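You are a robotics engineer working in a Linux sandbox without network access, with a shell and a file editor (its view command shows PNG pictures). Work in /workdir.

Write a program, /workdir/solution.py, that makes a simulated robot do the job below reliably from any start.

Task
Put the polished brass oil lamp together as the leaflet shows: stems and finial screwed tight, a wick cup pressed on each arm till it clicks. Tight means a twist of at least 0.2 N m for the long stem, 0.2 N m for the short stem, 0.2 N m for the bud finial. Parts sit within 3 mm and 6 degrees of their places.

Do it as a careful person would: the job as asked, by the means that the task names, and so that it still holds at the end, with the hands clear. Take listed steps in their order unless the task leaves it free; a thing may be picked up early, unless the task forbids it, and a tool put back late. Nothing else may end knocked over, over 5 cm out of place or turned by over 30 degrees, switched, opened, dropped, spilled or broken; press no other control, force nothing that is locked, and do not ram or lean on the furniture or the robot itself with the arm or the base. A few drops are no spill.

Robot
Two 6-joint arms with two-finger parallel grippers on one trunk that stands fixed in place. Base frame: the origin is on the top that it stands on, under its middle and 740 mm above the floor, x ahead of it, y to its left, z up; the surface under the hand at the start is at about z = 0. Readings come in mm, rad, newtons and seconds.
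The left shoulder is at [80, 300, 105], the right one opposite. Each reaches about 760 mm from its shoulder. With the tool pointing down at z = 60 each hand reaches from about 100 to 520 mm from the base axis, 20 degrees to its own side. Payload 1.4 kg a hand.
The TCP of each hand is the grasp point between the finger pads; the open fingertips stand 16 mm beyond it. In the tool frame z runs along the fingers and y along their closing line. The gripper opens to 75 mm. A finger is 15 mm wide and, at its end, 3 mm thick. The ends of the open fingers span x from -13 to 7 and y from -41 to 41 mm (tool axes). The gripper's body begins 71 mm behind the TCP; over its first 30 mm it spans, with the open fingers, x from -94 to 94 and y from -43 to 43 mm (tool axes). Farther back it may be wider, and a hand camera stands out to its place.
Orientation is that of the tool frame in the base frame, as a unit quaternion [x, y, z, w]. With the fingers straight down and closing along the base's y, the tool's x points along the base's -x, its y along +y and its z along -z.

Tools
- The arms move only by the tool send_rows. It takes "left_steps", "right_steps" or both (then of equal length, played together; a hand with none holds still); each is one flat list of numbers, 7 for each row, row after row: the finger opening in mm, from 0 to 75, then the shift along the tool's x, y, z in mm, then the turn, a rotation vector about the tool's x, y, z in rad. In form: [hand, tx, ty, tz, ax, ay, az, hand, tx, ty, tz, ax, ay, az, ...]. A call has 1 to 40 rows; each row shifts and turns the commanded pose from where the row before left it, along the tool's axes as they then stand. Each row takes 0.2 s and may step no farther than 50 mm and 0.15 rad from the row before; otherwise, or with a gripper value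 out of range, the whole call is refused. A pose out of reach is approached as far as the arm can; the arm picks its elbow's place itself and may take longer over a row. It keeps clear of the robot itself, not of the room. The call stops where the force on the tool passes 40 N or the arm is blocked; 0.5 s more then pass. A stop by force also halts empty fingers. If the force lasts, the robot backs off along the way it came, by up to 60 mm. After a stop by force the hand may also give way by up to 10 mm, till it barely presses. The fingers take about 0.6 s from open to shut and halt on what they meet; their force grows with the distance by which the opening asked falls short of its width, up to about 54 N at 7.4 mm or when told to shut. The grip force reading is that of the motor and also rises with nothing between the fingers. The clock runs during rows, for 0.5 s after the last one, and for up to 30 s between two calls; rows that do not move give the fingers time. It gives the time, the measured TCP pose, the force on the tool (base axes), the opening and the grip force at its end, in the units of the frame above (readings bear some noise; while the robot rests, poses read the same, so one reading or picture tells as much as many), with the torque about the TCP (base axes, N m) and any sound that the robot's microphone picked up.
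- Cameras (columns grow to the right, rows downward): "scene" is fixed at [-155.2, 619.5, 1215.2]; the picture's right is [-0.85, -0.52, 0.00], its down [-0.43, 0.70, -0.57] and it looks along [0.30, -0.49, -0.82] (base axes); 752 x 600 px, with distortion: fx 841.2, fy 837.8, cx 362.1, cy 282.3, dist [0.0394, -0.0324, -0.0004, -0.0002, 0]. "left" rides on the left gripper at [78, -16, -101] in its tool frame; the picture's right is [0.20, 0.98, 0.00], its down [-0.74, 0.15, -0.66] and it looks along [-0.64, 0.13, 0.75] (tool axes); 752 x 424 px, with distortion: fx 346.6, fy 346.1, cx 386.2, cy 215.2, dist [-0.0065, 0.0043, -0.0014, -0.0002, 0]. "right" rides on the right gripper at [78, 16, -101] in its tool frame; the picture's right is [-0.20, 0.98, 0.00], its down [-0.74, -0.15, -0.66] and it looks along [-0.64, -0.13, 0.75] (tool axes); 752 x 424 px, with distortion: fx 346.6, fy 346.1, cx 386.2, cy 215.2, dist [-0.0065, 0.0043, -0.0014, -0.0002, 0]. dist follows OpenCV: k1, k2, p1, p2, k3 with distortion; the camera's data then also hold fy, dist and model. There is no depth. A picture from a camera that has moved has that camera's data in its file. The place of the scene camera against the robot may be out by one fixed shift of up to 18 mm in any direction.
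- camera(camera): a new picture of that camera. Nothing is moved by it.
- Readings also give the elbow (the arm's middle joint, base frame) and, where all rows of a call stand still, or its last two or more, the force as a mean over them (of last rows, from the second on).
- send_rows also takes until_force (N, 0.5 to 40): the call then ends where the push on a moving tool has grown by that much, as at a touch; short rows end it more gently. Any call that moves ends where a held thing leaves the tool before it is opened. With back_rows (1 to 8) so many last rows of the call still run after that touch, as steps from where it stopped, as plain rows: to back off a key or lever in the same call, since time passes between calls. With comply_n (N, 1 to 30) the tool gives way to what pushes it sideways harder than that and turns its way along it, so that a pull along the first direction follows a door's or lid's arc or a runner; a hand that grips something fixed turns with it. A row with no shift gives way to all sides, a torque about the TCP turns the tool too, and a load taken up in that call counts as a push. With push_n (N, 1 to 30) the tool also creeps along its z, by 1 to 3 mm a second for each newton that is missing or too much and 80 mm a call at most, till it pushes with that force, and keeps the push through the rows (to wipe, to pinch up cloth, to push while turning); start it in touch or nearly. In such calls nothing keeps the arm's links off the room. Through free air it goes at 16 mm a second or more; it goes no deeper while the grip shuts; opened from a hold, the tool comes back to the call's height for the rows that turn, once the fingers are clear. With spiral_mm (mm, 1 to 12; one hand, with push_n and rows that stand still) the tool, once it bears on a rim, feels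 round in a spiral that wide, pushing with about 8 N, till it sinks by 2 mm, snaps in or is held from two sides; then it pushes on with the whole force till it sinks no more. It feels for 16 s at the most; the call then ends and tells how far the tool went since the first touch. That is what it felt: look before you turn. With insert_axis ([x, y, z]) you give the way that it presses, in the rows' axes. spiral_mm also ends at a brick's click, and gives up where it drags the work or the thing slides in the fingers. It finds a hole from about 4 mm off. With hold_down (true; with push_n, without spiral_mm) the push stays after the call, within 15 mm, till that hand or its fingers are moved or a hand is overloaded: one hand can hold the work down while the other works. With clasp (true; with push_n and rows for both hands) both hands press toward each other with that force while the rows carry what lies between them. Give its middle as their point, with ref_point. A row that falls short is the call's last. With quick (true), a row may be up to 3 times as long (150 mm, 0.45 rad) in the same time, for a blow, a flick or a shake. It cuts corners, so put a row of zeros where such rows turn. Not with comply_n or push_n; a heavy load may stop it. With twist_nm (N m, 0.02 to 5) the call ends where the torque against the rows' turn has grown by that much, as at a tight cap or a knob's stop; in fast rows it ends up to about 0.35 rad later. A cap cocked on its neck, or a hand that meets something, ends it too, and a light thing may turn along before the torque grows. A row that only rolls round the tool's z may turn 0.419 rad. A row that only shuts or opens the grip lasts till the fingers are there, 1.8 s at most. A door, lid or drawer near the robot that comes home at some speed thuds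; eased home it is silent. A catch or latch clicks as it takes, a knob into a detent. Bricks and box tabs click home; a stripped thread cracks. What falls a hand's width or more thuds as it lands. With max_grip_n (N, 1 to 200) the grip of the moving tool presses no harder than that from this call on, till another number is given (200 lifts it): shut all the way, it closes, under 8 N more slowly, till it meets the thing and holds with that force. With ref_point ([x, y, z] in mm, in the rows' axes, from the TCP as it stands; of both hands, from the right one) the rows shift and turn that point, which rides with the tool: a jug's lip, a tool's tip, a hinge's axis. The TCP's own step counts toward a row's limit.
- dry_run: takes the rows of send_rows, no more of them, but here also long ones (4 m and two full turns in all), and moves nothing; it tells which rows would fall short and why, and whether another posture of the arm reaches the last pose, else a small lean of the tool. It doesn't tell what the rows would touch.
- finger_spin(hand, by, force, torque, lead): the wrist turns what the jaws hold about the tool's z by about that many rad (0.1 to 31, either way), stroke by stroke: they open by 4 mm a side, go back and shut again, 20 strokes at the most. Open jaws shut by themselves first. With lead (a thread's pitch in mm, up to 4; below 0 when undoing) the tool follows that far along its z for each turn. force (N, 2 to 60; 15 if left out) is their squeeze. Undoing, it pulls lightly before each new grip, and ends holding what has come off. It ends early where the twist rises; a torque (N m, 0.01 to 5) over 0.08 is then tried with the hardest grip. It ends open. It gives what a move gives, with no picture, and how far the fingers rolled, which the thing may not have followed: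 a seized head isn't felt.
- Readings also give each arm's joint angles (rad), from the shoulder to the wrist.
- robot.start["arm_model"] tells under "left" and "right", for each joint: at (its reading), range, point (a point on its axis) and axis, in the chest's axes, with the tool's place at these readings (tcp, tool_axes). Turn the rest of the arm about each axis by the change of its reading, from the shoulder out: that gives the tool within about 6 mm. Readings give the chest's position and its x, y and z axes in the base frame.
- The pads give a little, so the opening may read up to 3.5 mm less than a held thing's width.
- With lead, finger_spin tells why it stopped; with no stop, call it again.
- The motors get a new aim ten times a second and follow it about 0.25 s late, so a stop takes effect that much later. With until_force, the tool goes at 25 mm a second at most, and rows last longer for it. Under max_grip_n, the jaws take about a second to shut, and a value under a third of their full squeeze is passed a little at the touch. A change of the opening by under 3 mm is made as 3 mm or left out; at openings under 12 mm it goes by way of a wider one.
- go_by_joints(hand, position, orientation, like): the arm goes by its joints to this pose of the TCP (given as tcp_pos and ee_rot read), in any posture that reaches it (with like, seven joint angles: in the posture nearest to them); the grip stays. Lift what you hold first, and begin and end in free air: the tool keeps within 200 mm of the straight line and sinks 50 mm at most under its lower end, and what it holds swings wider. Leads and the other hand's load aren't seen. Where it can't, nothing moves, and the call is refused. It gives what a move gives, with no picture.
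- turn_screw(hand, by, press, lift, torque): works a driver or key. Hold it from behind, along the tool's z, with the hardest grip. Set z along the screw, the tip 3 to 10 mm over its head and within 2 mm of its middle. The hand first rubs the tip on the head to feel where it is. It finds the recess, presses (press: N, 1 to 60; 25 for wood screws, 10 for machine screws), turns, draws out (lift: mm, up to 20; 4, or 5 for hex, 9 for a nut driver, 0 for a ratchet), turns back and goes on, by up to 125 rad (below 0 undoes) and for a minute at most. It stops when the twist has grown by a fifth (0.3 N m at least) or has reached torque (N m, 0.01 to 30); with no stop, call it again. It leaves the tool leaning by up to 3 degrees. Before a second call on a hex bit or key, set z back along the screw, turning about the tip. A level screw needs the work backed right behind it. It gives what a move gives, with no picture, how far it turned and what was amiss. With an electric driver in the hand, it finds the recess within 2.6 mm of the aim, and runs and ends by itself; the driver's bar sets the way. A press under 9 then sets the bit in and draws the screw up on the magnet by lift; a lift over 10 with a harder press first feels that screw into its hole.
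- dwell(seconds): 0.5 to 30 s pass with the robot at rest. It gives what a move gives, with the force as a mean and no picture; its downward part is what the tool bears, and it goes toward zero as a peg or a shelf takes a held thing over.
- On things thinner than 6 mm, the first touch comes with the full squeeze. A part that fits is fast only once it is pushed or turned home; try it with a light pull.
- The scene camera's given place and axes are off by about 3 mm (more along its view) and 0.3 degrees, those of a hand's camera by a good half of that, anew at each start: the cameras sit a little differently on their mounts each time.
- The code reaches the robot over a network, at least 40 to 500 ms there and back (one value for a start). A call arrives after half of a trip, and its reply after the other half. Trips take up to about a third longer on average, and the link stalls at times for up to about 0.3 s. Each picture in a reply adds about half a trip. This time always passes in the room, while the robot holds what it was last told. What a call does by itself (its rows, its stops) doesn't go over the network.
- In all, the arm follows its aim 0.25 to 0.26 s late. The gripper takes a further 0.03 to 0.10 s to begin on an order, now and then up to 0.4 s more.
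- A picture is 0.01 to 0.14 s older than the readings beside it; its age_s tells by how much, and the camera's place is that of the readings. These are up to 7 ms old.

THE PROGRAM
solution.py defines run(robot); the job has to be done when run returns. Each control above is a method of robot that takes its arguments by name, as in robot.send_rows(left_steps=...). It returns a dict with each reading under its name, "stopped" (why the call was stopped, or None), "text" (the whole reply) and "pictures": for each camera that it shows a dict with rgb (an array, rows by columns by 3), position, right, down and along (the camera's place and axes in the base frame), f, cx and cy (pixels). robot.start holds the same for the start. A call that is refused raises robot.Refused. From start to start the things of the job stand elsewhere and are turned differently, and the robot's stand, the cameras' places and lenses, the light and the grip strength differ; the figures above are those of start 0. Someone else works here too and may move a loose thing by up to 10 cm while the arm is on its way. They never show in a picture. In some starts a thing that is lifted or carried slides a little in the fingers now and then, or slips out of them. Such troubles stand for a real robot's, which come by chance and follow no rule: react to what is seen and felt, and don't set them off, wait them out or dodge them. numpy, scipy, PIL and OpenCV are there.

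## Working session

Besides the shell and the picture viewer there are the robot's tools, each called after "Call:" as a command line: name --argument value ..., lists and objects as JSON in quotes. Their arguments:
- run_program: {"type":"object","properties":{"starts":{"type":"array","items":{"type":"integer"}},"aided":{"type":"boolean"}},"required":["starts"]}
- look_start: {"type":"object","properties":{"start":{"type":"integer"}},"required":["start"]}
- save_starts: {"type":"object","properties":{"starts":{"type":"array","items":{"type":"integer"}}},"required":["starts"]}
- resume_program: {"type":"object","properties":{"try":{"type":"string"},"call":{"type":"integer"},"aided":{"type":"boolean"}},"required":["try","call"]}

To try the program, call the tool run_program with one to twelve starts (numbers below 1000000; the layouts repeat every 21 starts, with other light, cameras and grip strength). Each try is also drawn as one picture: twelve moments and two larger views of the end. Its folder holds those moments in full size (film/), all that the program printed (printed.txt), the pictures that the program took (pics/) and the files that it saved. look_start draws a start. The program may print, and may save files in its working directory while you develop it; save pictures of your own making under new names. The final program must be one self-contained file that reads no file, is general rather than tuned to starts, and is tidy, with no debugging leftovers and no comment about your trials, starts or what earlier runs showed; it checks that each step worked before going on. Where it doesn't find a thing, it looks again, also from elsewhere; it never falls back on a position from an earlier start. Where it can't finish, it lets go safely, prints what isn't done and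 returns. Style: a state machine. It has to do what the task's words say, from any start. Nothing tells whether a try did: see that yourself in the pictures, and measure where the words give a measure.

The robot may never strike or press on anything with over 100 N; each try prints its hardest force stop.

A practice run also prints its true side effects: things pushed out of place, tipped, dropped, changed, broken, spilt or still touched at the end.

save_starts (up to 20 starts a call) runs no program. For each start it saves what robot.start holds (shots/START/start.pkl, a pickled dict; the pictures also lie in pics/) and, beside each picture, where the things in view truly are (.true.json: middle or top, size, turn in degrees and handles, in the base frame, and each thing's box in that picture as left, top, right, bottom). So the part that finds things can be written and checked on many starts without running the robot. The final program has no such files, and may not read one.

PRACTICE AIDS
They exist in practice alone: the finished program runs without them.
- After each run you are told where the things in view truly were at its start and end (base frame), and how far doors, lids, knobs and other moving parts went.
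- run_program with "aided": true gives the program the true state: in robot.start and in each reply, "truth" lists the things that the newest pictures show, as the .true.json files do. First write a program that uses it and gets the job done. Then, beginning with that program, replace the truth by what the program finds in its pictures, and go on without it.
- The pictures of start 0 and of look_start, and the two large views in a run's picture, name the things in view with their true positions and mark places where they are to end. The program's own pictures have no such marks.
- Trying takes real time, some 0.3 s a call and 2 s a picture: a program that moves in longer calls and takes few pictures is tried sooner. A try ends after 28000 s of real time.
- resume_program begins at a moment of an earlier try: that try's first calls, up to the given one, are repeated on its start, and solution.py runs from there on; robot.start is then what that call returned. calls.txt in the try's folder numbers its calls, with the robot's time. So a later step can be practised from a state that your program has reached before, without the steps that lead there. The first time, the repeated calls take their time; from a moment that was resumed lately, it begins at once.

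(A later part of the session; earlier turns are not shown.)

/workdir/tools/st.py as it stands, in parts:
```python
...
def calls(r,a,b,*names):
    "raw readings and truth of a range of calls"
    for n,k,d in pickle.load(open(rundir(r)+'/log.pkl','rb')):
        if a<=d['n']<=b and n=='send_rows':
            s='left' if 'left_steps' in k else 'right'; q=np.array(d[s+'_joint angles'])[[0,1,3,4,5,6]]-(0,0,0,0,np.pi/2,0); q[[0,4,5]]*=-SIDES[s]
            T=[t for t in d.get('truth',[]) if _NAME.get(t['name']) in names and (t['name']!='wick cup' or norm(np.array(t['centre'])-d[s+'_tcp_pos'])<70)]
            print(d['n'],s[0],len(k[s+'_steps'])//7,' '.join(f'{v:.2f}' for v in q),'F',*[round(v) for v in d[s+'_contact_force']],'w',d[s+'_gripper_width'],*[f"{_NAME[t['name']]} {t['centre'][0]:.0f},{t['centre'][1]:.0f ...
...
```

Call:
run_program --starts '[5,7,8,14,15,16,17,18,19,21,22,30]' --aided true

```text
start 5: the program ran to its end; ended at 2002 s after 1052 calls; force stops 0; side effects: none; picture: runs/032_start5/film.png
truly, at the start (base frame, mm): lamp foot middle [298.0, 180.0, 46.0], turned 96.0 degrees; wide drip dish middle [497.0, 510.0, 10.0], turned -87.0 degrees; large bead middle [430.0, 91.0, 14.0], turned 90.0 degrees; five-armed ring middle [300.0, -286.0, 12.0], turned 20.0 degrees; small bead middle [644.0, 192.0, 10.0], turned 96.0 degrees; small star dish middle [433.0, 294.0, 11.0], turned 125.0 degrees; long stem middle [624.0, 321.0, 14.0], turned -86.0 degrees; short stem middle [454.0, -14.0, 13.0], turned -76.0 degrees; bud finial middle [341.0, -69.0, 13.0], turned -167.0 degrees; wick cup middle [146.0, -139.0, 11.0], turned -66.0 degrees; wick cup middle [366.0, 6.0, 11.0], turned -38.0 degrees; wick cup middle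 [228.0, -61.0, 11.0], turned 97.0 degrees; wick cup middle [77.0, -52.0, 11.0], turned 46.0 degrees; leaflet middle [634.0, -115.0, 133.0], turned -138.0 degrees
truly, at the end (base frame, mm): lamp foot middle [245.0, 51.0, 46.0], turned 76.0 degrees; wide drip dish middle [245.0, 50.0, 44.0], turned -169.0 degrees; large bead middle [245.0, 52.0, 68.0], turned 27.0 degrees; five-armed ring middle [249.0, 55.0, 144.0], turned 131.0 degrees; small bead middle [244.0, 51.0, 166.0], turned -25.0 degrees; small star dish middle [245.0, 51.0, 225.0], turned 53.0 degrees; long stem middle [245.0, 51.0, 133.0], turned 114.0 degrees; short stem middle [245.0, 51.0, 210.0], turned -128.0 degrees; bud finial middle [245.0, 51.0, 263.0], turned -105.0 degrees; wick cup middle [303.0, 16.0, 157.0], turned -78.0 degrees; wick cup middle [295.0, 96.0, 157.0], turned -83.0 degrees; wick cup middle [229.0, -15.0, 157.0], turned -76.0 degrees; wick cup middle [217.0, 113.0, 157.0], turned 58.0 degrees; wick cup middle [176.0, 45.0, 157.0], turned -32.0 degrees

left 0 calls 1052 cpu 131 wall 2667

start 7: the program ran to its end; ended at 1728 s after 1036 calls; force stops 0; side effects: none; picture: runs/032_start7/film.png
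truly, at the start (base frame, mm): lamp foot middle [426.0, 113.0, 46.0], turned -173.0 degrees; wide drip dish middle [227.0, 526.0, 10.0], turned -47.0 degrees; large bead middle [235.0, 288.0, 14.0], turned 102.0 degrees; five-armed ring middle [419.0, -130.0, 12.0], turned 110.0 degrees; small bead middle [490.0, 313.0, 10.0], turned 6.0 degrees; small star dish middle [389.0, 351.0, 11.0], turned -37.0 degrees; long stem middle [48.0, 167.0, 14.0], turned 146.0 degrees; short stem middle [168.0, 98.0, 13.0], turned 94.0 degrees; bud finial middle [476.0, -285.0, 13.0], turned 60.0 degrees; wick cup middle [124.0, -96.0, 11.0], turned -18.0 degrees; wick cup middle [222.0, -54.0, 11.0], turned 2.0 degrees; wick cup middle [203.0, 220.0, 11.0], turned 65.0 degrees; wick cup middle [132.0, -231.0, 11.0], turned 41.0 degrees; wick cup middle [145.0, -29.0, 11.0], turned 64.0 degrees; leaflet middle [629.0, 109.0, 133.0], turned -91.0 degrees
truly, at the end (base frame, mm): lamp foot middle [290.0, 24.0, 46.0], turned -156.0 degrees; wide drip dish middle [291.0, 23.0, 44.0], turned -162.0 degrees; large bead middle [290.0, 24.0, 68.0], turned 131.0 degrees; five-armed ring middle [296.0, 28.0, 144.0], turned 129.0 degrees; small bead middle [290.0, 24.0, 166.0], turned -83.0 degrees; small star dish middle [291.0, 24.0, 225.0], turned -87.0 degrees; long stem middle [290.0, 24.0, 133.0], turned 117.0 degrees; short stem middle [290.0, 24.0, 210.0], turned 104.0 degrees; bud finial middle [290.0, 24.0, 263.0], turned -110.0 degrees; wick cup middle [266.0, 88.0, 157.0], turned 31.0 degrees; wick cup middle [223.0, 21.0, 157.0], turned 37.0 degrees; wick cup middle [348.0, -13.0, 157.0], turned 100.0 degrees; wick cup middle [344.0, 67.0, 157.0], turned 56.0 degrees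; wick cup middle [273.0, -41.0, 157.0], turned 44.0 degrees

left 0 calls 1036 cpu 132 wall 2419

start 8: the program ran to its end; ended at 1783 s after 1016 calls; force stops 0; side effects: none; picture: runs/032_start8/film.png
truly, at the start (base frame, mm): lamp foot middle [342.0, -168.0, 46.0], turned 7.0 degrees; wide drip dish middle [307.0, 222.0, 10.0], turned -29.0 degrees; large bead middle [438.0, 49.0, 14.0], turned -153.0 degrees; five-armed ring middle [471.0, -601.0, 12.0], turned 41.0 degrees; small bead middle [115.0, 33.0, 10.0], turned -68.0 degrees; small star dish middle [508.0, -51.0, 11.0], turned -101.0 degrees; long stem middle [527.0, 165.0, 14.0], turned 57.0 degrees; short stem middle [493.0, -229.0, 13.0], turned 114.0 degrees; bud finial middle [483.0, -423.0, 13.0], turned -72.0 degrees; wick cup middle [197.0, -394.0, 11.0], turned -137.0 degrees; wick cup middle [189.0, -512.0, 11.0], turned 146.0 degrees; wick cup middle [109.0, -564.0, 11.0], turned -50.0 degrees; wick cup middle [413.0, -453.0, 11.0], turned -160.0 degrees
truly, at the end (base frame, mm): lamp foot middle [268.0, -16.0, 46.0], turned -20.0 degrees; wide drip dish middle [268.0, -16.0, 44.0], turned -40.0 degrees; large bead middle [268.0, -16.0, 68.0], turned 59.0 degrees; five-armed ring middle [273.0, -13.0, 144.0], turned 125.0 degrees; small bead middle [268.0, -16.0, 166.0], turned -53.0 degrees; small star dish middle [268.0, -16.0, 225.0], turned -88.0 degrees; long stem middle [268.0, -16.0, 133.0], turned 126.0 degrees; short stem middle [268.0, -16.0, 210.0], turned -142.0 degrees; bud finial middle [268.0, -16.0, 263.0], turned -119.0 degrees; wick cup middle [200.0, -16.0, 157.0], turned -132.0 degrees; wick cup middle [248.0, 48.0, 157.0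], turned -176.0 degrees; wick cup middle [324.0, 23.0, 157.0], turned -42.0 degrees; wick cup middle [246.0, -81.0, 157.0], turned -115.0 degrees; wick cup middle [323.0, -57.0, 157.0], turned -25.0 degrees

left 0 calls 1016 cpu 124 wall 2473

start 14: the program ran to its end; ended at 1641 s after 1027 calls; force stops 0; side effects: none; picture: runs/032_start14/film.png
truly, at the start (base frame, mm): lamp foot middle [343.0, 29.0, 46.0], turned -1.0 degrees; wide drip dish middle [203.0, 415.0, 10.0], turned -46.0 degrees; large bead middle [406.0, 179.0, 14.0], turned -177.0 degrees; five-armed ring middle [367.0, -201.0, 12.0], turned -29.0 degrees; small bead middle [340.0, 191.0, 10.0], turned 112.0 degrees; small star dish middle [405.0, 289.0, 11.0], turned 71.0 degrees; long stem middle [335.0, 527.0, 14.0], turned -100.0 degrees; short stem middle [475.0, 54.0, 13.0], turned 50.0 degrees; bud finial middle [544.0, -318.0, 13.0], turned 84.0 degrees; wick cup middle [552.0, -143.0, 11.0], turned -15.0 degrees; wick cup middle [293.0, -367.0, 11.0], turned -33.0 degrees; wick cup middle [176.0, -92.0, 11.0], turned 107.0 degrees; wick cup middle [513.0, -16.0, 11.0], turned 154.0 degrees; wick cup middle [241.0, 201.0, 11.0], turned 104.0 degrees; leaflet middle [664.0, 143.0, 133.0], turned -88.0 degrees
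truly, at the end (base frame, mm): lamp foot middle [279.0, -4.0, 46.0], turned -35.0 degrees; wide drip dish middle [279.0, -4.0, 44.0], turned 146.0 degrees; large bead middle [279.0, -3.0, 68.0], turned 150.0 degrees; five-armed ring middle [276.0, -10.0, 144.0], turned -28.0 degrees; small bead middle [279.0, -3.0, 166.0], turned 1.0 degrees; small star dish middle [278.0, -4.0, 225.0], turned -32.0 degrees; long stem middle [279.0, -4.0, 133.0], turned 87.0 degrees; short stem middle [279.0, -4.0, 210.0], turned 113.0 degrees; bud finial middle [279.0, -4.0, 263.0], turned -119.0 degrees; wick cup middle [327.0, -52.0, 157.0], turned 88.0 degrees; wick cup middle [340.0, 26.0, 157.0], turned -84.0 degrees; wick cup middle [248.0, -64.0, 157.0], turned 139.0 degrees; wick cup middle [212.0, 7.0, 157.0], turned 164.0 degrees; wick cup middle [269.0, 63.0, 157.0], turned 127.0 degrees

left 0 calls 1027 cpu 125 wall 2308

start 15: the program ran to its end; ended at 1483 s after 1000 calls; force stops 0; side effects: none; picture: runs/032_start15/film.png
truly, at the start (base frame, mm): lamp foot middle [401.0, 108.0, 46.0], turned 89.0 degrees; wide drip dish middle [285.0, 468.0, 10.0], turned 170.0 degrees; large bead middle [241.0, 206.0, 14.0], turned -113.0 degrees; five-armed ring middle [474.0, -189.0, 12.0], turned -78.0 degrees; small bead middle [406.0, 330.0, 10.0], turned 35.0 degrees; small star dish middle [512.0, 487.0, 11.0], turned 61.0 degrees; long stem middle [336.0, 260.0, 14.0], turned 165.0 degrees; short stem middle [531.0, 91.0, 13.0], turned -131.0 degrees; bud finial middle [159.0, -54.0, 13.0], turned -76.0 degrees; wick cup middle [340.0, -338.0, 11.0], turned -59.0 degrees; wick cup middle [190.0, 44.0, 11.0], turned 11.0 degrees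; wick cup middle [142.0, -136.0, 11.0], turned -130.0 degrees; wick cup middle [261.0, -265.0, 11.0], turned 139.0 degrees; leaflet middle [699.0, 77.0, 133.0], turned -91.0 degrees
truly, at the end (base frame, mm): lamp foot middle [299.0, -32.0, 46.0], turned 79.0 degrees; wide drip dish middle [299.0, -33.0, 44.0], turned 110.0 degrees; large bead middle [300.0, -32.0, 68.0], turned -161.0 degrees; five-armed ring middle [296.0, -38.0, 144.0], turned -28.0 degrees; small bead middle [299.0, -32.0, 166.0], turned -41.0 degrees; small star dish middle [299.0, -32.0, 225.0], turned -27.0 degrees; long stem middle [299.0, -32.0, 133.0], turned 120.0 degrees; short stem middle [299.0, -32.0, 210.0], turned 103.0 degrees; bud finial middle [299.0, -32.0, 263.0], turned 123.0 degrees; wick cup middle [360.0, -2.0, 157.0], turned -118.0 degrees; wick cup middle [289.0, 35.0, 157.0], turned -39.0 degrees; wick cup middle [232.0, -21.0, 157.0], turned -75.0 degrees; wick cup middle [267.0, -92.0, 157.0], turned 172.0 degrees; wick cup middle [346.0, -81.0, 157.0], turned 174.0 degrees

left 0 calls 1000 cpu 121 wall 2150

start 16: the program ran to its end; ended at 1696 s after 1098 calls; force stops 0; side effects: none; picture: runs/032_start16/film.png
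truly, at the start (base frame, mm): lamp foot middle [468.0, 10.0, 46.0], turned -69.0 degrees; wide drip dish middle [339.0, 460.0, 10.0], turned -145.0 degrees; large bead middle [425.0, 302.0, 14.0], turned 3.0 degrees; five-armed ring middle [477.0, -231.0, 12.0], turned -107.0 degrees; small bead middle [250.0, 79.0, 10.0], turned 65.0 degrees; small star dish middle [459.0, 194.0, 11.0], turned -47.0 degrees; long stem middle [329.0, 170.0, 14.0], turned -79.0 degrees; short stem middle [233.0, 195.0, 13.0], turned -78.0 degrees; bud finial middle [419.0, -403.0, 13.0], turned 83.0 degrees; wick cup middle [221.0, -254.0, 11.0], turned -109.0 degrees; wick cup middle [291.0, -246.0, 11.0], turned 88.0 degrees; wick cup middle [286.0, -75.0, 11.0], turned -115.0 degrees; wick cup middle [270.0, 11.0, 11.0], turned -99.0 degrees; wick cup middle [111.0, -106.0, 11.0], turned 120.0 degrees; leaflet middle [700.0, 39.0, 133.0], turned -91.0 degrees
truly, at the end (base frame, mm): lamp foot middle [292.0, -47.0, 46.0], turned -177.0 degrees; wide drip dish middle [292.0, -47.0, 44.0], turned 124.0 degrees; large bead middle [291.0, -47.0, 68.0], turned -58.0 degrees; five-armed ring middle [286.0, -46.0, 144.0], turned -106.0 degrees; small bead middle [292.0, -48.0, 166.0], turned -36.0 degrees; small star dish middle [292.0, -48.0, 225.0], turned -33.0 degrees; long stem middle [292.0, -47.0, 133.0], turned 118.0 degrees; short stem middle [292.0, -47.0, 210.0], turned 111.0 degrees; bud finial middle [292.0, -47.0, 263.0], turned -131.0 degrees; wick cup middle [334.0, -101.0, 157.0], turned -97.0 degrees; wick cup middle [290.0, 20.0, 157.0], turned 18.0 degrees; wick cup middle [356.0, -24.0, 157.0], turned 101.0 degrees; wick cup middle [227.0, -29.0, 157.0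], turned 14.0 degrees; wick cup middle [254.0, -104.0, 157.0], turned 47.0 degrees

left 0 calls 1098 cpu 136 wall 2446

start 17: the program ran to its end; ended at 1732 s after 1014 calls; force stops 0; side effects: none; picture: runs/032_start17/film.png
truly, at the start (base frame, mm): lamp foot middle [370.0, 100.0, 46.0], turned -90.0 degrees; wide drip dish middle [168.0, 425.0, 10.0], turned 75.0 degrees; large bead middle [209.0, 188.0, 14.0], turned 24.0 degrees; five-armed ring middle [462.0, -133.0, 12.0], turned -105.0 degrees; small bead middle [237.0, 86.0, 10.0], turned 101.0 degrees; small star dish middle [328.0, 413.0, 11.0], turned 179.0 degrees; long stem middle [377.0, 273.0, 14.0], turned 161.0 degrees; short stem middle [278.0, 530.0, 13.0], turned -176.0 degrees; bud finial middle [495.0, -270.0, 13.0], turned -87.0 degrees; wick cup middle [119.0, -14.0, 11.0], turned 40.0 degrees; wick cup middle [272.0, -37.0, 11.0], turned 75.0 degrees; wick cup middle [397.0, -312.0, 11.0], turned -42.0 degrees; wick cup middle [503.0, 79.0, 11.0], turned 133.0 degrees; wick cup middle [204.0, -133.0, 11.0], turned 174.0 degrees; leaflet middle [673.0, 104.0, 133.0], turned -88.0 degrees
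truly, at the end (base frame, mm): lamp foot middle [298.0, -25.0, 46.0], turned -103.0 degrees; wide drip dish middle [298.0, -25.0, 44.0], turned -98.0 degrees; large bead middle [297.0, -24.0, 68.0], turned -104.0 degrees; five-armed ring middle [292.0, -25.0, 144.0], turned -91.0 degrees; small bead middle [298.0, -24.0, 166.0], turned -57.0 degrees; small star dish middle [298.0, -25.0, 225.0], turned 127.0 degrees; long stem middle [298.0, -25.0, 133.0], turned 136.0 degrees; short stem middle [298.0, -25.0, 210.0], turned 133.0 degrees; bud finial middle [298.0, -25.0, 263.0], turned -131.0 degrees; wick cup middle [279.0, 40.0, 157.0], turned 82.0 degrees; wick cup middle [231.0, -23.0, 157.0], turned -36.0 degrees; wick cup middle [353.0, -66.0, 157.0], turned 63.0 degrees; wick cup middle [355.0, 14.0, 157.0], turned 57.0 degrees; wick cup middle [276.0, -89.0, 157.0], turned 141.0 degrees

left 0 calls 1014 cpu 120 wall 2479

start 18: the program ran to its end; ended at 2089 s after 1184 calls; force stops 0; side effects: none; picture: runs/032_start18/film.png
truly, at the start (base frame, mm): lamp foot middle [389.0, 169.0, 46.0], turned 140.0 degrees; wide drip dish middle [165.0, 478.0, 10.0], turned -27.0 degrees; large bead middle [418.0, 313.0, 14.0], turned -8.0 degrees; five-armed ring middle [452.0, -46.0, 12.0], turned -93.0 degrees; small bead middle [343.0, 429.0, 10.0], turned -106.0 degrees; small star dish middle [538.0, 583.0, 11.0], turned 41.0 degrees; long stem middle [278.0, 355.0, 14.0], turned -10.0 degrees; short stem middle [300.0, 547.0, 13.0], turned 5.0 degrees; bud finial middle [297.0, -233.0, 13.0], turned -60.0 degrees; wick cup middle [165.0, 12.0, 11.0], turned -14.0 degrees; wick cup middle [297.0, 4.0, 11.0], turned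 -49.0 degrees; wick cup middle [133.0, -95.0, 11.0], turned 142.0 degrees; wick cup middle [224.0, 179.0, 11.0], turned 136.0 degrees; wick cup middle [451.0, -220.0, 11.0], turned 131.0 degrees; leaflet middle [648.0, 170.0, 133.0], turned -91.0 degrees
truly, at the end (base frame, mm): lamp foot middle [270.0, 2.0, 46.0], turned 129.0 degrees; wide drip dish middle [271.0, 2.0, 44.0], turned -60.0 degrees; large bead middle [269.0, 3.0, 68.0], turned -65.0 degrees; five-armed ring middle [263.0, 3.0, 144.0], turned -92.0 degrees; small bead middle [271.0, 3.0, 166.0], turned 164.0 degrees; small star dish middle [270.0, 2.0, 225.0], turned -21.0 degrees; long stem middle [270.0, 2.0, 133.0], turned 93.0 degrees; short stem middle [270.0, 2.0, 210.0], turned 107.0 degrees; bud finial middle [270.0, 2.0, 263.0], turned -121.0 degrees; wick cup middle [251.0, 68.0, 157.0], turned 58.0 degrees; wick cup middle [326.0, 41.0, 157.0], turned -168.0 degrees; wick cup middle [247.0, -61.0, 157.0], turned 89.0 degrees; wick cup middle [202.0, 5.0, 157.0], turned 91.0 degrees; wick cup middle [324.0, -39.0, 157.0], turned -134.0 degrees
55 pick: the wick cup is not where it was seen
299 fit: the long stem does not go on
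left 0 calls 1184 cpu 136 wall 2820

start 19: the program ran to its end; ended at 1776 s after 1073 calls; force stops 0; side effects: none; picture: runs/032_start19/film.png
truly, at the start (base frame, mm): lamp foot middle [379.0, 209.0, 46.0], turned -8.0 degrees; wide drip dish middle [345.0, 615.0, 10.0], turned -109.0 degrees; large bead middle [418.0, 343.0, 14.0], turned -29.0 degrees; five-armed ring middle [524.0, -118.0, 12.0], turned 83.0 degrees; small bead middle [517.0, 325.0, 10.0], turned -67.0 degrees; small star dish middle [544.0, 526.0, 11.0], turned -174.0 degrees; long stem middle [282.0, 470.0, 14.0], turned -17.0 degrees; short stem middle [532.0, 143.0, 13.0], turned 157.0 degrees; bud finial middle [104.0, -103.0, 13.0], turned -116.0 degrees; wick cup middle [228.0, -89.0, 11.0], turned 170.0 degrees; wick cup middle [381.0, -34.0, 11.0], turned 5.0 degrees; wick cup middle [164.0, 194.0, 11.0], turned 82.0 degrees; wick cup middle [182.0, 44.0, 11.0], turned 28.0 degrees; leaflet middle [696.0, 231.0, 133.0], turned -91.0 degrees
truly, at the end (base frame, mm): lamp foot middle [278.0, 43.0, 46.0], turned -33.0 degrees; wide drip dish middle [278.0, 43.0, 44.0], turned 169.0 degrees; large bead middle [278.0, 44.0, 68.0], turned -102.0 degrees; five-armed ring middle [284.0, 47.0, 144.0], turned 126.0 degrees; small bead middle [279.0, 44.0, 166.0], turned 30.0 degrees; small star dish middle [278.0, 43.0, 225.0], turned 119.0 degrees; long stem middle [278.0, 43.0, 133.0], turned 131.0 degrees; short stem middle [278.0, 43.0, 210.0], turned 152.0 degrees; bud finial middle [278.0, 43.0, 263.0], turned -140.0 degrees; wick cup middle [258.0, 109.0, 157.0], turned 97.0 degrees; wick cup middle [257.0, -21.0, 157.0], turned -31.0 degrees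; wick cup middle [334.0, 83.0, 157.0], turned 16.0 degrees; wick cup middle [210.0, 44.0, 157.0], turned 43.0 degrees; wick cup middle [333.0, 3.0, 157.0], turned 88.0 degrees
604 fit: the bud finial slipped out of the fingers
left 0 calls 1073 cpu 130 wall 2493

start 21: the program ran to its end; ended at 1640 s after 1038 calls; force stops 0; side effects: none; picture: runs/032_start21/film.png
truly, at the start (base frame, mm): lamp foot middle [322.0, 39.0, 46.0], turned -5.0 degrees; wide drip dish middle [280.0, 282.0, 10.0], turned -4.0 degrees; large bead middle [391.0, 246.0, 14.0], turned 72.0 degrees; five-armed ring middle [468.0, -250.0, 12.0], turned -15.0 degrees; small bead middle [521.0, 40.0, 10.0], turned 86.0 degrees; small star dish middle [494.0, 138.0, 11.0], turned 105.0 degrees; long stem middle [86.0, 106.0, 14.0], turned -46.0 degrees; short stem middle [291.0, -87.0, 13.0], turned -163.0 degrees; bud finial middle [456.0, -431.0, 13.0], turned -61.0 degrees; wick cup middle [321.0, -250.0, 11.0], turned 125.0 degrees; wick cup middle [146.0, -51.0, 11.0], turned 23.0 degrees; wick cup middle [225.0, -223.0, 11.0], turned -63.0 degrees; wick cup middle [366.0, -472.0, 11.0], turned 112.0 degrees; wick cup middle [299.0, -389.0, 11.0], turned 164.0 degrees; leaflet middle [689.0, -51.0, 133.0], turned -88.0 degrees
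truly, at the end (base frame, mm): lamp foot middle [275.0, 35.0, 46.0], turned -20.0 degrees; wide drip dish middle [275.0, 35.0, 44.0], turned -97.0 degrees; large bead middle [275.0, 36.0, 68.0], turned 24.0 degrees; five-armed ring middle [273.0, 29.0, 144.0], turned -20.0 degrees; small bead middle [275.0, 36.0, 166.0], turned 44.0 degrees; small star dish middle [275.0, 35.0, 225.0], turned 123.0 degrees; long stem middle [275.0, 35.0, 133.0], turned 142.0 degrees; short stem middle [275.0, 35.0, 210.0], turned 100.0 degrees; bud finial middle [275.0, 35.0, 263.0], turned -118.0 degrees; wick cup middle [207.0, 38.0, 157.0], turned 146.0 degrees; wick cup middle [252.0, -28.0, 157.0], turned -15.0 degrees; wick cup middle [257.0, 101.0, 157.0], turned -62.0 degrees; wick cup middle [332.0, 73.0, 157.0], turned 120.0 degrees; wick cup middle [329.0, -7.0, 157.0], turned -13.0 degrees
77 pick: the drip dish slipped out of the fingers
297 fit: the five-armed ring slipped out of the fingers
572 pick: row 9 (row 9: joint 4 at its end (1 is at the shoulder); short by 5.0 mm and 0.017 rad)
left 0 calls 1038 cpu 115 wall 2286

start 22: the program ran to its end; ended at 1710 s after 1080 calls; force stops 0; side effects: none; picture: runs/032_start22/film.png
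truly, at the start (base frame, mm): lamp foot middle [344.0, 129.0, 46.0], turned 51.0 degrees; wide drip dish middle [180.0, 504.0, 10.0], turned 9.0 degrees; large bead middle [188.0, 175.0, 14.0], turned -21.0 degrees; five-armed ring middle [427.0, -101.0, 12.0], turned 77.0 degrees; small star dish middle [491.0, 359.0, 11.0], turned -112.0 degrees; long stem middle [271.0, 313.0, 14.0], turned 1.0 degrees; short stem middle [382.0, 424.0, 13.0], turned 75.0 degrees; bud finial middle [396.0, -274.0, 13.0], turned 66.0 degrees; wick cup middle [535.0, 174.0, 11.0], turned 78.0 degrees; wick cup middle [85.0, 96.0, 11.0], turned 14.0 degrees; wick cup middle [302.0, -70.0, 11.0], turned 1.0 degrees; wick cup middle [161.0, 57.0, 11.0], turned -149.0 degrees; wick cup middle [523.0, 52.0, 11.0], turned 44.0 degrees; leaflet middle [684.0, 200.0, 133.0], turned -90.0 degrees
truly, at the end (base frame, mm): lamp foot middle [268.0, -6.0, 46.0], turned 106.0 degrees; wide drip dish middle [268.0, -7.0, 44.0], turned -150.0 degrees; large bead middle [267.0, -6.0, 68.0], turned -87.0 degrees; five-armed ring middle [273.0, -10.0, 144.0], turned 57.0 degrees; small bead middle [267.0, -5.0, 166.0], turned 30.0 degrees; small star dish middle [268.0, -7.0, 225.0], turned -157.0 degrees; long stem middle [268.0, -6.0, 133.0], turned 107.0 degrees; short stem middle [268.0, -6.0, 210.0], turned 135.0 degrees; bud finial middle [268.0, -6.0, 263.0], turned -113.0 degrees; wick cup middle [320.0, 37.0, 157.0], turned -15.0 degrees; wick cup middle [250.0, -72.0, 157.0], turned -37.0 degrees; wick cup middle [199.0, -10.0, 157.0], turned -101.0 degrees; wick cup middle [243.0, 58.0, 157.0], turned -172.0 degrees; wick cup middle [324.0, -43.0, 157.0], turned 49.0 degrees
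943 pick: the wick cup slipped out of the fingers
1031 pick: the wick cup is not where it was seen
left 0 calls 1080 cpu 129 wall 2409

start 30: the program ran to its end; ended at 1762 s after 1033 calls; force stops 0; side effects: none; picture: runs/032_start30/film.png
truly, at the start (base frame, mm): lamp foot middle [342.0, 70.0, 46.0], turned 176.0 degrees; wide drip dish middle [241.0, 375.0, 10.0], turned -86.0 degrees; large bead middle [416.0, 438.0, 14.0], turned -102.0 degrees; five-armed ring middle [440.0, -213.0, 12.0], turned 83.0 degrees; small bead middle [204.0, 165.0, 10.0], turned -8.0 degrees; small star dish middle [530.0, 286.0, 11.0], turned 174.0 degrees; long stem middle [390.0, 246.0, 14.0], turned 123.0 degrees; short stem middle [546.0, 44.0, 13.0], turned -134.0 degrees; bud finial middle [261.0, -322.0, 13.0], turned -127.0 degrees; wick cup middle [191.0, -397.0, 11.0], turned 128.0 degrees; wick cup middle [192.0, 89.0, 11.0], turned 52.0 degrees; wick cup middle [131.0, -115.0, 11.0], turned 175.0 degrees; wick cup middle [207.0, -57.0, 11.0], turned 175.0 degrees; wick cup middle [522.0, -388.0, 11.0], turned -137.0 degrees; leaflet middle [698.0, -9.0, 133.0], turned -90.0 degrees
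truly, at the end (base frame, mm): lamp foot middle [281.0, -10.0, 46.0], turned 170.0 degrees; wide drip dish middle [281.0, -10.0, 44.0], turned -98.0 degrees; large bead middle [280.0, -10.0, 68.0], turned 86.0 degrees; five-armed ring middle [287.0, -6.0, 144.0], turned 120.0 degrees; small bead middle [281.0, -10.0, 166.0], turned -30.0 degrees; small star dish middle [281.0, -10.0, 225.0], turned 120.0 degrees; long stem middle [281.0, -10.0, 133.0], turned 97.0 degrees; short stem middle [281.0, -10.0, 210.0], turned 96.0 degrees; bud finial middle [281.0, -10.0, 263.0], turned -118.0 degrees; wick cup middle [332.0, -55.0, 157.0], turned -35.0 degrees; wick cup middle [267.0, 57.0, 157.0], turned -10.0 degrees; wick cup middle [253.0, -72.0, 157.0], turned 119.0 degrees; wick cup middle [213.0, -2.0, 157.0], turned -155.0 degrees; wick cup middle [340.0, 25.0, 157.0], turned 142.0 degrees
896 pick: row 2 (row 2: the arm would meet the robot's body; short by 5.0 mm and 0.0 rad)
left 0 calls 1033 cpu 127 wall 2493
```

```bash
cd /workdir
python tools/twists.py 32; grep -vE "look [lrs] " runs/032_start18/trace.txt | awk '$1>=195 && $1<=345' | cut -c1-100
```

```text
032_start14 check 2 est 0.8 | before 2 snug 5 then [('0.40', 'T', 18, -5, -10)] | over [(-4, '2.33')] | short [('0.60', 'T', 32, -31, -20, 0)]
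 195 enter [-1.2  0.4 -9.6]
 195 STATE lower large t=398.7 cpu=53
 196 lowered [-0.8 -0.  -0.9]
 198 STATE step_back large t=403.7 cpu=53
 199 STATE check large t=405.5 cpu=53
 201 check large [ 0.3 -0.2 -0.9] 0.00 False foot:130
 201 STATE choose  t= cpu=54
 201 STATE pick long t= cpu=54
 201 grasp long [281.4 357.7  13.8] left 75 1.79 True lean 0.00
 217 STATE fit long t= cpu=55
 217 fit cost 5.10
 223 align True [-2.2 -0.8 19.9] 0.06
 227 align True [-1.2 -0.4 -0.7] 0.24
 232 align True [ 0.5  0.5 -0.4] 0.12
 233 enter [ 1.8 -0.7 -1.7]
 234 enter [ 2.7 -0.7 -3.4]
 235 enter [ 2.5 -1.  -4.7]
 238 pull 31.01
 244 align True [-4.1  2.4  7.4] 9.82
 248 align True [0.5 0.3 1.4] 0.02
 249 enter [ 0.2 -0.7 -5.1]
 252 pull 30.96
 257 align True [ 1.9  0.7 15.7] 0.70
 262 align True [-1.1 -1.1  0.2] 0.24
 267 align True [-0.5 -0.2  0.3] 0.38
 268 enter [ 0.4 -1.6  0. ]
 269 enter [ 1.1 -2.6  1.1]
 270 enter [ 1.5 -0.3  0.8]
 273 pull 28.11
 279 align True [-0.3  2.  10.5] 0.54
 288 align True [-1.  -0.9  0.6] 0.28
 291 align True [-0.3  0.5 -0.5] 0.40
 292 enter [ 0.4 -2.2 -0.1]
 293 enter [ 0.7 -4.1  0.6]
 294 enter [ 2.8 -2.   0.8]
 297 pull 29.64
 299 PRINT fit: the long stem does not go on
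 299 STATE recover long t=570.4 cpu=61
 300 STATE put_down long t=571.3 cpu=61
 300 put down [365.  223.5  15.2] 3.32
 311 STATE choose long t= cpu=62
 311 STATE pick long t= cpu=62
 311 grasp long [365.2 277.5  13.6] left 65 1.35 True lean -0.00
 323 STATE fit long t= cpu=64
 323 fit cost 4.57
 329 align True [-2.  -3.4 18.5] 1.87
 337 align True [-0.4 -0.4 -0.1] 0.10
 338 enter [ 1.1 -1.2 -4.2]
 341 pull 1.00
 344 STATE screw long t=646.7 cpu=65
 345 stroke 5.38 -114.62 55.00Traceback (most recent call last):
  File "/workdir/tools/twists.py", line 13, in <module>
    '| over',[(tw(l),l.split(']')[1].split()[0]) for l in o[:1]],'| short',[(l.split()[2],l.split()[3][0],round(float(l.split()[4])),Y(l)['short']-Y(sh[j])['short'],Y(l)['long']-Y(sh[j])['long'],Y(l)['foot']-Y(sh[j])['foot']) for l in sh[j+1:]])
                                                                                                                                                                                                   ~~~~^^^^^^^^
KeyError: 'foot'
```

```bash
cd /workdir && sed -i "s/,Y(l)\['foot'\]-Y(sh\[j\])\['foot'\]//" tools/twists.py && python tools/twists.py 32; tools/tr 32.18 226 252 f | cut -c1-150; tools/py <<'E'
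calls('32.18',230,238,'long','foot'); calls('32.18',246,252,'long','foot');calls('32.18',265,272,'long','foot');calls('32.18',335,341,'long','foot')
E
```

```text
032_start14 check 2 est 0.8 | before 2 snug 5 then [('0.40', 'T', 18, -5, -10)] | over [(-4, '2.33')] | short [('0.60', 'T', 32, -31, -20)]
032_start15 check 10 est 3.3 | before 10 snug 8 then [('0.40', 'T', 25, 1, -8)] | over [(1, '5.64')] | short [('0.60', 'T', 37, -35, -15)]
032_start16 check 3 est 1.5 | before 2 snug 2 then [('0.40', 'T', 26, 1, -2)] | over [(1, '3.94')] | short [('0.60', 'F', 56, -42, -22), ('0.28', 'T', 0, -42, -22)]
032_start17 check 3 est 2.3 | before 3 snug 3 then [('0.40', 'T', 22, 1, -1)] | over [(2, '2.11')] | short [('0.60', 'T', 53, -29, -10)]
032_start18 check 2 est 1.6 | before 2 snug 1 then [('0.40', 'T', 20, -1, -2)] | over [(-1, '0.06')] | short [('0.60', 'T', 41, -28, -15)]
032_start19 check -1 est 0.1 | before -1 snug -1 then [('0.40', 'T', 17, -7, -5)] | over [(-7, '0.78')] | short [('0.60', 'T', 32, 332, -16)]
032_start21 check 2 est 2.2 | before 2 snug 2 then [('0.40', 'T', 22, 0, -3)] | over [(-1, '-6.31')] | short [('0.60', 'F', 55, -32, -17), ('0.28', 'T', 1, -32, -17)]
032_start22 check 4 est 3.9 | before 4 snug 4 then [('0.40', 'T', 13, 2, -2)] | over [(2, '1.85')] | short [('0.60', 'F', 55, -25, -6), ('0.28', 'T', 10, -25, -6)]
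032_start30 check 3 est 2.0 | before 2 snug 2 then [('0.40', 'T', 13, 0, -2)] | over [(0, '3.41')] | short [('0.60', 'F', 55, -35, -17), ('0.28', 'T', 1, -34, -17)]
032_start5 check 1 est 1.8 | before 1 snug -1 then [('0.40', 'T', 12, -6, -6)] | over [(-6, '-4.90')] | short [('0.60', 'T', 31, -29, -6)]
032_start7 check 4 est 3.1 | before 4 snug 4 then [('0.40', 'T', 14, 0, -5)] | over [(0, '3.13')] | short [('0.60', 'F', 55, -31, -10), ('0.28', 'T', 10, -32, -10)]
032_start8 check 3 est 2.8 | before 4 snug 3 then [('0.40', 'T', 19, 3, -1)] | over [(3, '6.18')] | short [('0.60', 'T', 42, -27, -12)]
 226 look r n=8 | long 0.89/0.7 err [3. 4. 0.2] tilt 0/0 | foot 0.71/0.5 err [3.4 2.8 -0.2] tilt 0/0
 227 look l n=2 | long 0.95/0.6 err [2.9 3.3 0.1] tilt 0/0 | foot 0.00/0.0 err [3.4 2.8 -0.2] tilt 0/0
 227 align True [-1.2 -0.4 -0.7] 0.24
 231 look r n=8 | long 0.89/0.7 err [2.8 2.9 -0.6] tilt 0/0 | foot 0.73/0.5 err [3.4 2.8 -0.2] tilt 0/0
 232 look l n=2 | long 0.96/0.6 err [2.8 3.2 -0.5] tilt 0/0 | foot 0.00/0.0 err [3.4 2.8 -0.2] tilt 0/0
 232 align True [0.5 0.5 -0.4] 0.12
 233 enter [1.8 -0.7 -1.7]
 234 enter [2.7 -0.7 -3.4]
 235 enter [2.5 -1. -4.7]
 238 pull 31.01
 242 look r n=7 | long 0.12/0.6 err [-3.8 6.6 1.2] tilt 1/11 | foot 0.81/0.5 err [3.3 2.6 -0.2] tilt 0/0
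 243 look r n=8 | long 0.69/0.6 err [2.2 3.2 -5.8] tilt 9/11 | foot 0.77/0.5 err [3.3 2.9 -0.2] tilt 0/0
 244 look l n=3 | long 0.95/0.7 err [1. 4.7 -4.5] tilt 10/11 | foot 0.95/0.0 err [3.2 3. -0.2] tilt 0/0
 244 align True [-4.1 2.4 7.4] 9.82
 247 look r n=8 | long 0.76/0.7 err [2. 3.7 -4.2] tilt 0/0 | foot 0.80/0.5 err [3.2 2.9 -0.2] tilt 0/0
 248 look l n=3 | long 0.61/0.7 err [1.7 4.2 -3.8] tilt 0/0 | foot 0.00/0.0 err [3.2 3. -0.2] tilt 0/0
 248 align True [0.5 0.3 1.4] 0.02
 249 enter [0.2 -0.7 -5.1]
 252 pull 30.96
230 l 1 -1.23 -0.20 2.61 -0.45 -0.72 -0.26 F 0 0 -3 w 28.9 foot 270,2,0 y130 t0 long 271,2,97 y153 t0
233 l 8 -1.23 -0.17 2.64 -0.53 -0.73 -0.26 F -1 2 2 w 28.9 foot 270,2,0 y130 t0 long 271,1,90 y153 t1
234 l 24 -1.23 -0.16 2.64 -0.54 -0.73 -0.26 F -1 0 -1 w 28.9 foot 270,2,0 y130 t0 long 277,-1,87 y153 t8
235 l 24 -1.23 -0.15 2.64 -0.55 -0.73 -0.26 F -1 1 0 w 28.9 foot 270,2,0 y130 t0 long 278,-2,85 y153 t10
236 l 8 -0.65 -0.14 2.65 -0.58 0.76 0.25 F -1 1 1 w 28.9 foot 270,2,0 y130 t0 long 271,-6,85 y98 t10
237 l 1 -0.65 -0.14 2.66 -0.61 0.76 0.25 F 1 -1 -2 w 28.9 foot 270,2,0 y130 t0 long 270,-6,87 y97 t9
238 l 4 -0.65 -0.17 2.64 -0.69 0.78 0.25 F 0 -1 -2 w 28.9 foot 270,2,0 y130 t0 long 272,-10,117 y97 t7
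246 l 1 -1.27 -0.09 2.75 -0.95 -0.79 -0.10 F 0 1 -1 w 28.9 foot 270,2,0 y130 t0 long 272,1,102 y153 t0
249 l 9 -1.27 -0.01 2.78 -1.07 -0.80 -0.10 F -1 2 1 w 28.9 foot 270,2,0 y130 t0 long 272,1,90 y153 t1
250 l 8 -0.62 0.02 2.79 -1.15 0.81 0.07 F -2 0 -4 w 28.9 foot 270,2,0 y130 t0 long 267,-1,91 y97 t1
251 l 1 -0.62 0.02 2.79 -1.16 0.81 0.07 F 1 0 0 w 28.9 foot 270,2,0 y130 t0 long 267,0,94 y97 t2
252 l 4 -0.62 -0.01 2.78 -1.25 0.83 0.07 F -1 1 -2 w 28.9 foot 270,2,0 y130 t0 long 265,-1,122 y96 t9
265 l 1 -1.28 -0.04 2.77 -1.04 -0.81 -0.08 F 1 0 -2 w 28.9 foot 270,2,0 y130 t0 long 269,1,98 y153 t0
268 l 8 -1.28 0.03 2.79 -1.16 -0.82 -0.08 F -2 4 3 w 28.9 foot 270,2,0 y130 t0 long 270,1,91 y153 t1
269 l 24 -1.28 0.04 2.79 -1.19 -0.82 -0.08 F -1 2 3 w 28.9 foot 270,2,0 y130 t0 long 270,2,92 y153 t2
270 l 24 -1.28 0.03 2.80 -1.17 -0.82 -0.09 F -1 2 2 w 28.9 foot 270,2,0 y130 t0 long 272,4,91 y154 t2
271 l 8 -0.62 0.06 2.80 -1.24 0.82 0.03 F -3 0 3 w 28.9 foot 270,2,0 y130 t0 long 265,-1,93 y97 t2
272 l 1 -0.62 0.06 2.81 -1.26 0.81 0.02 F 1 1 1 w 28.9 foot 270,2,0 y130 t0 long 264,0,95 y97 t3
335 l 1 -0.97 -0.31 2.54 -0.18 -0.06 -0.05 F -2 1 -3 w 29.2 foot 270,2,0 y130 t0 long 269,2,96 y118 t1
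338 l 8 -0.97 -0.29 2.57 -0.26 -0.07 -0.06 F 0 1 -1 w 29.2 foot 271,2,0 y130 t0 long 271,2,87 y119 t1
339 l 8 -0.59 0.04 2.18 0.35 1.03 0.90 F -1 -1 -2 w 29.2 foot 270,3,0 y130 t0 long 270,3,86 y65 t0
340 l 1 -0.59 0.04 2.19 0.32 1.04 0.88 F 2 -1 -1 w 29.2 foot 270,3,0 y130 t0 long 270,3,86 y65 t0
341 l 3 -0.59 0.04 2.19 0.32 1.04 0.88 F 0 0 -8 w 29.2 foot 270,3,0 y130 t0 long 270,3,86 y65 t0
```

```bash
cd /workdir; ls; wc -l src/*.py
```

```text
__pycache__
arm.py
dev.py
exp
exp.py
kin.py
lamp.py
my
pics
runs
shots
solution.py
src
start0
tools
vis.py
   104 src/a_base.py
   121 src/b_shapes.py
   231 src/c_robot.py
   282 src/d_vision.py
   234 src/e_world.py
   341 src/f_arm.py
   223 src/g_plan.py
   723 src/h_job.py
  2259 total
```

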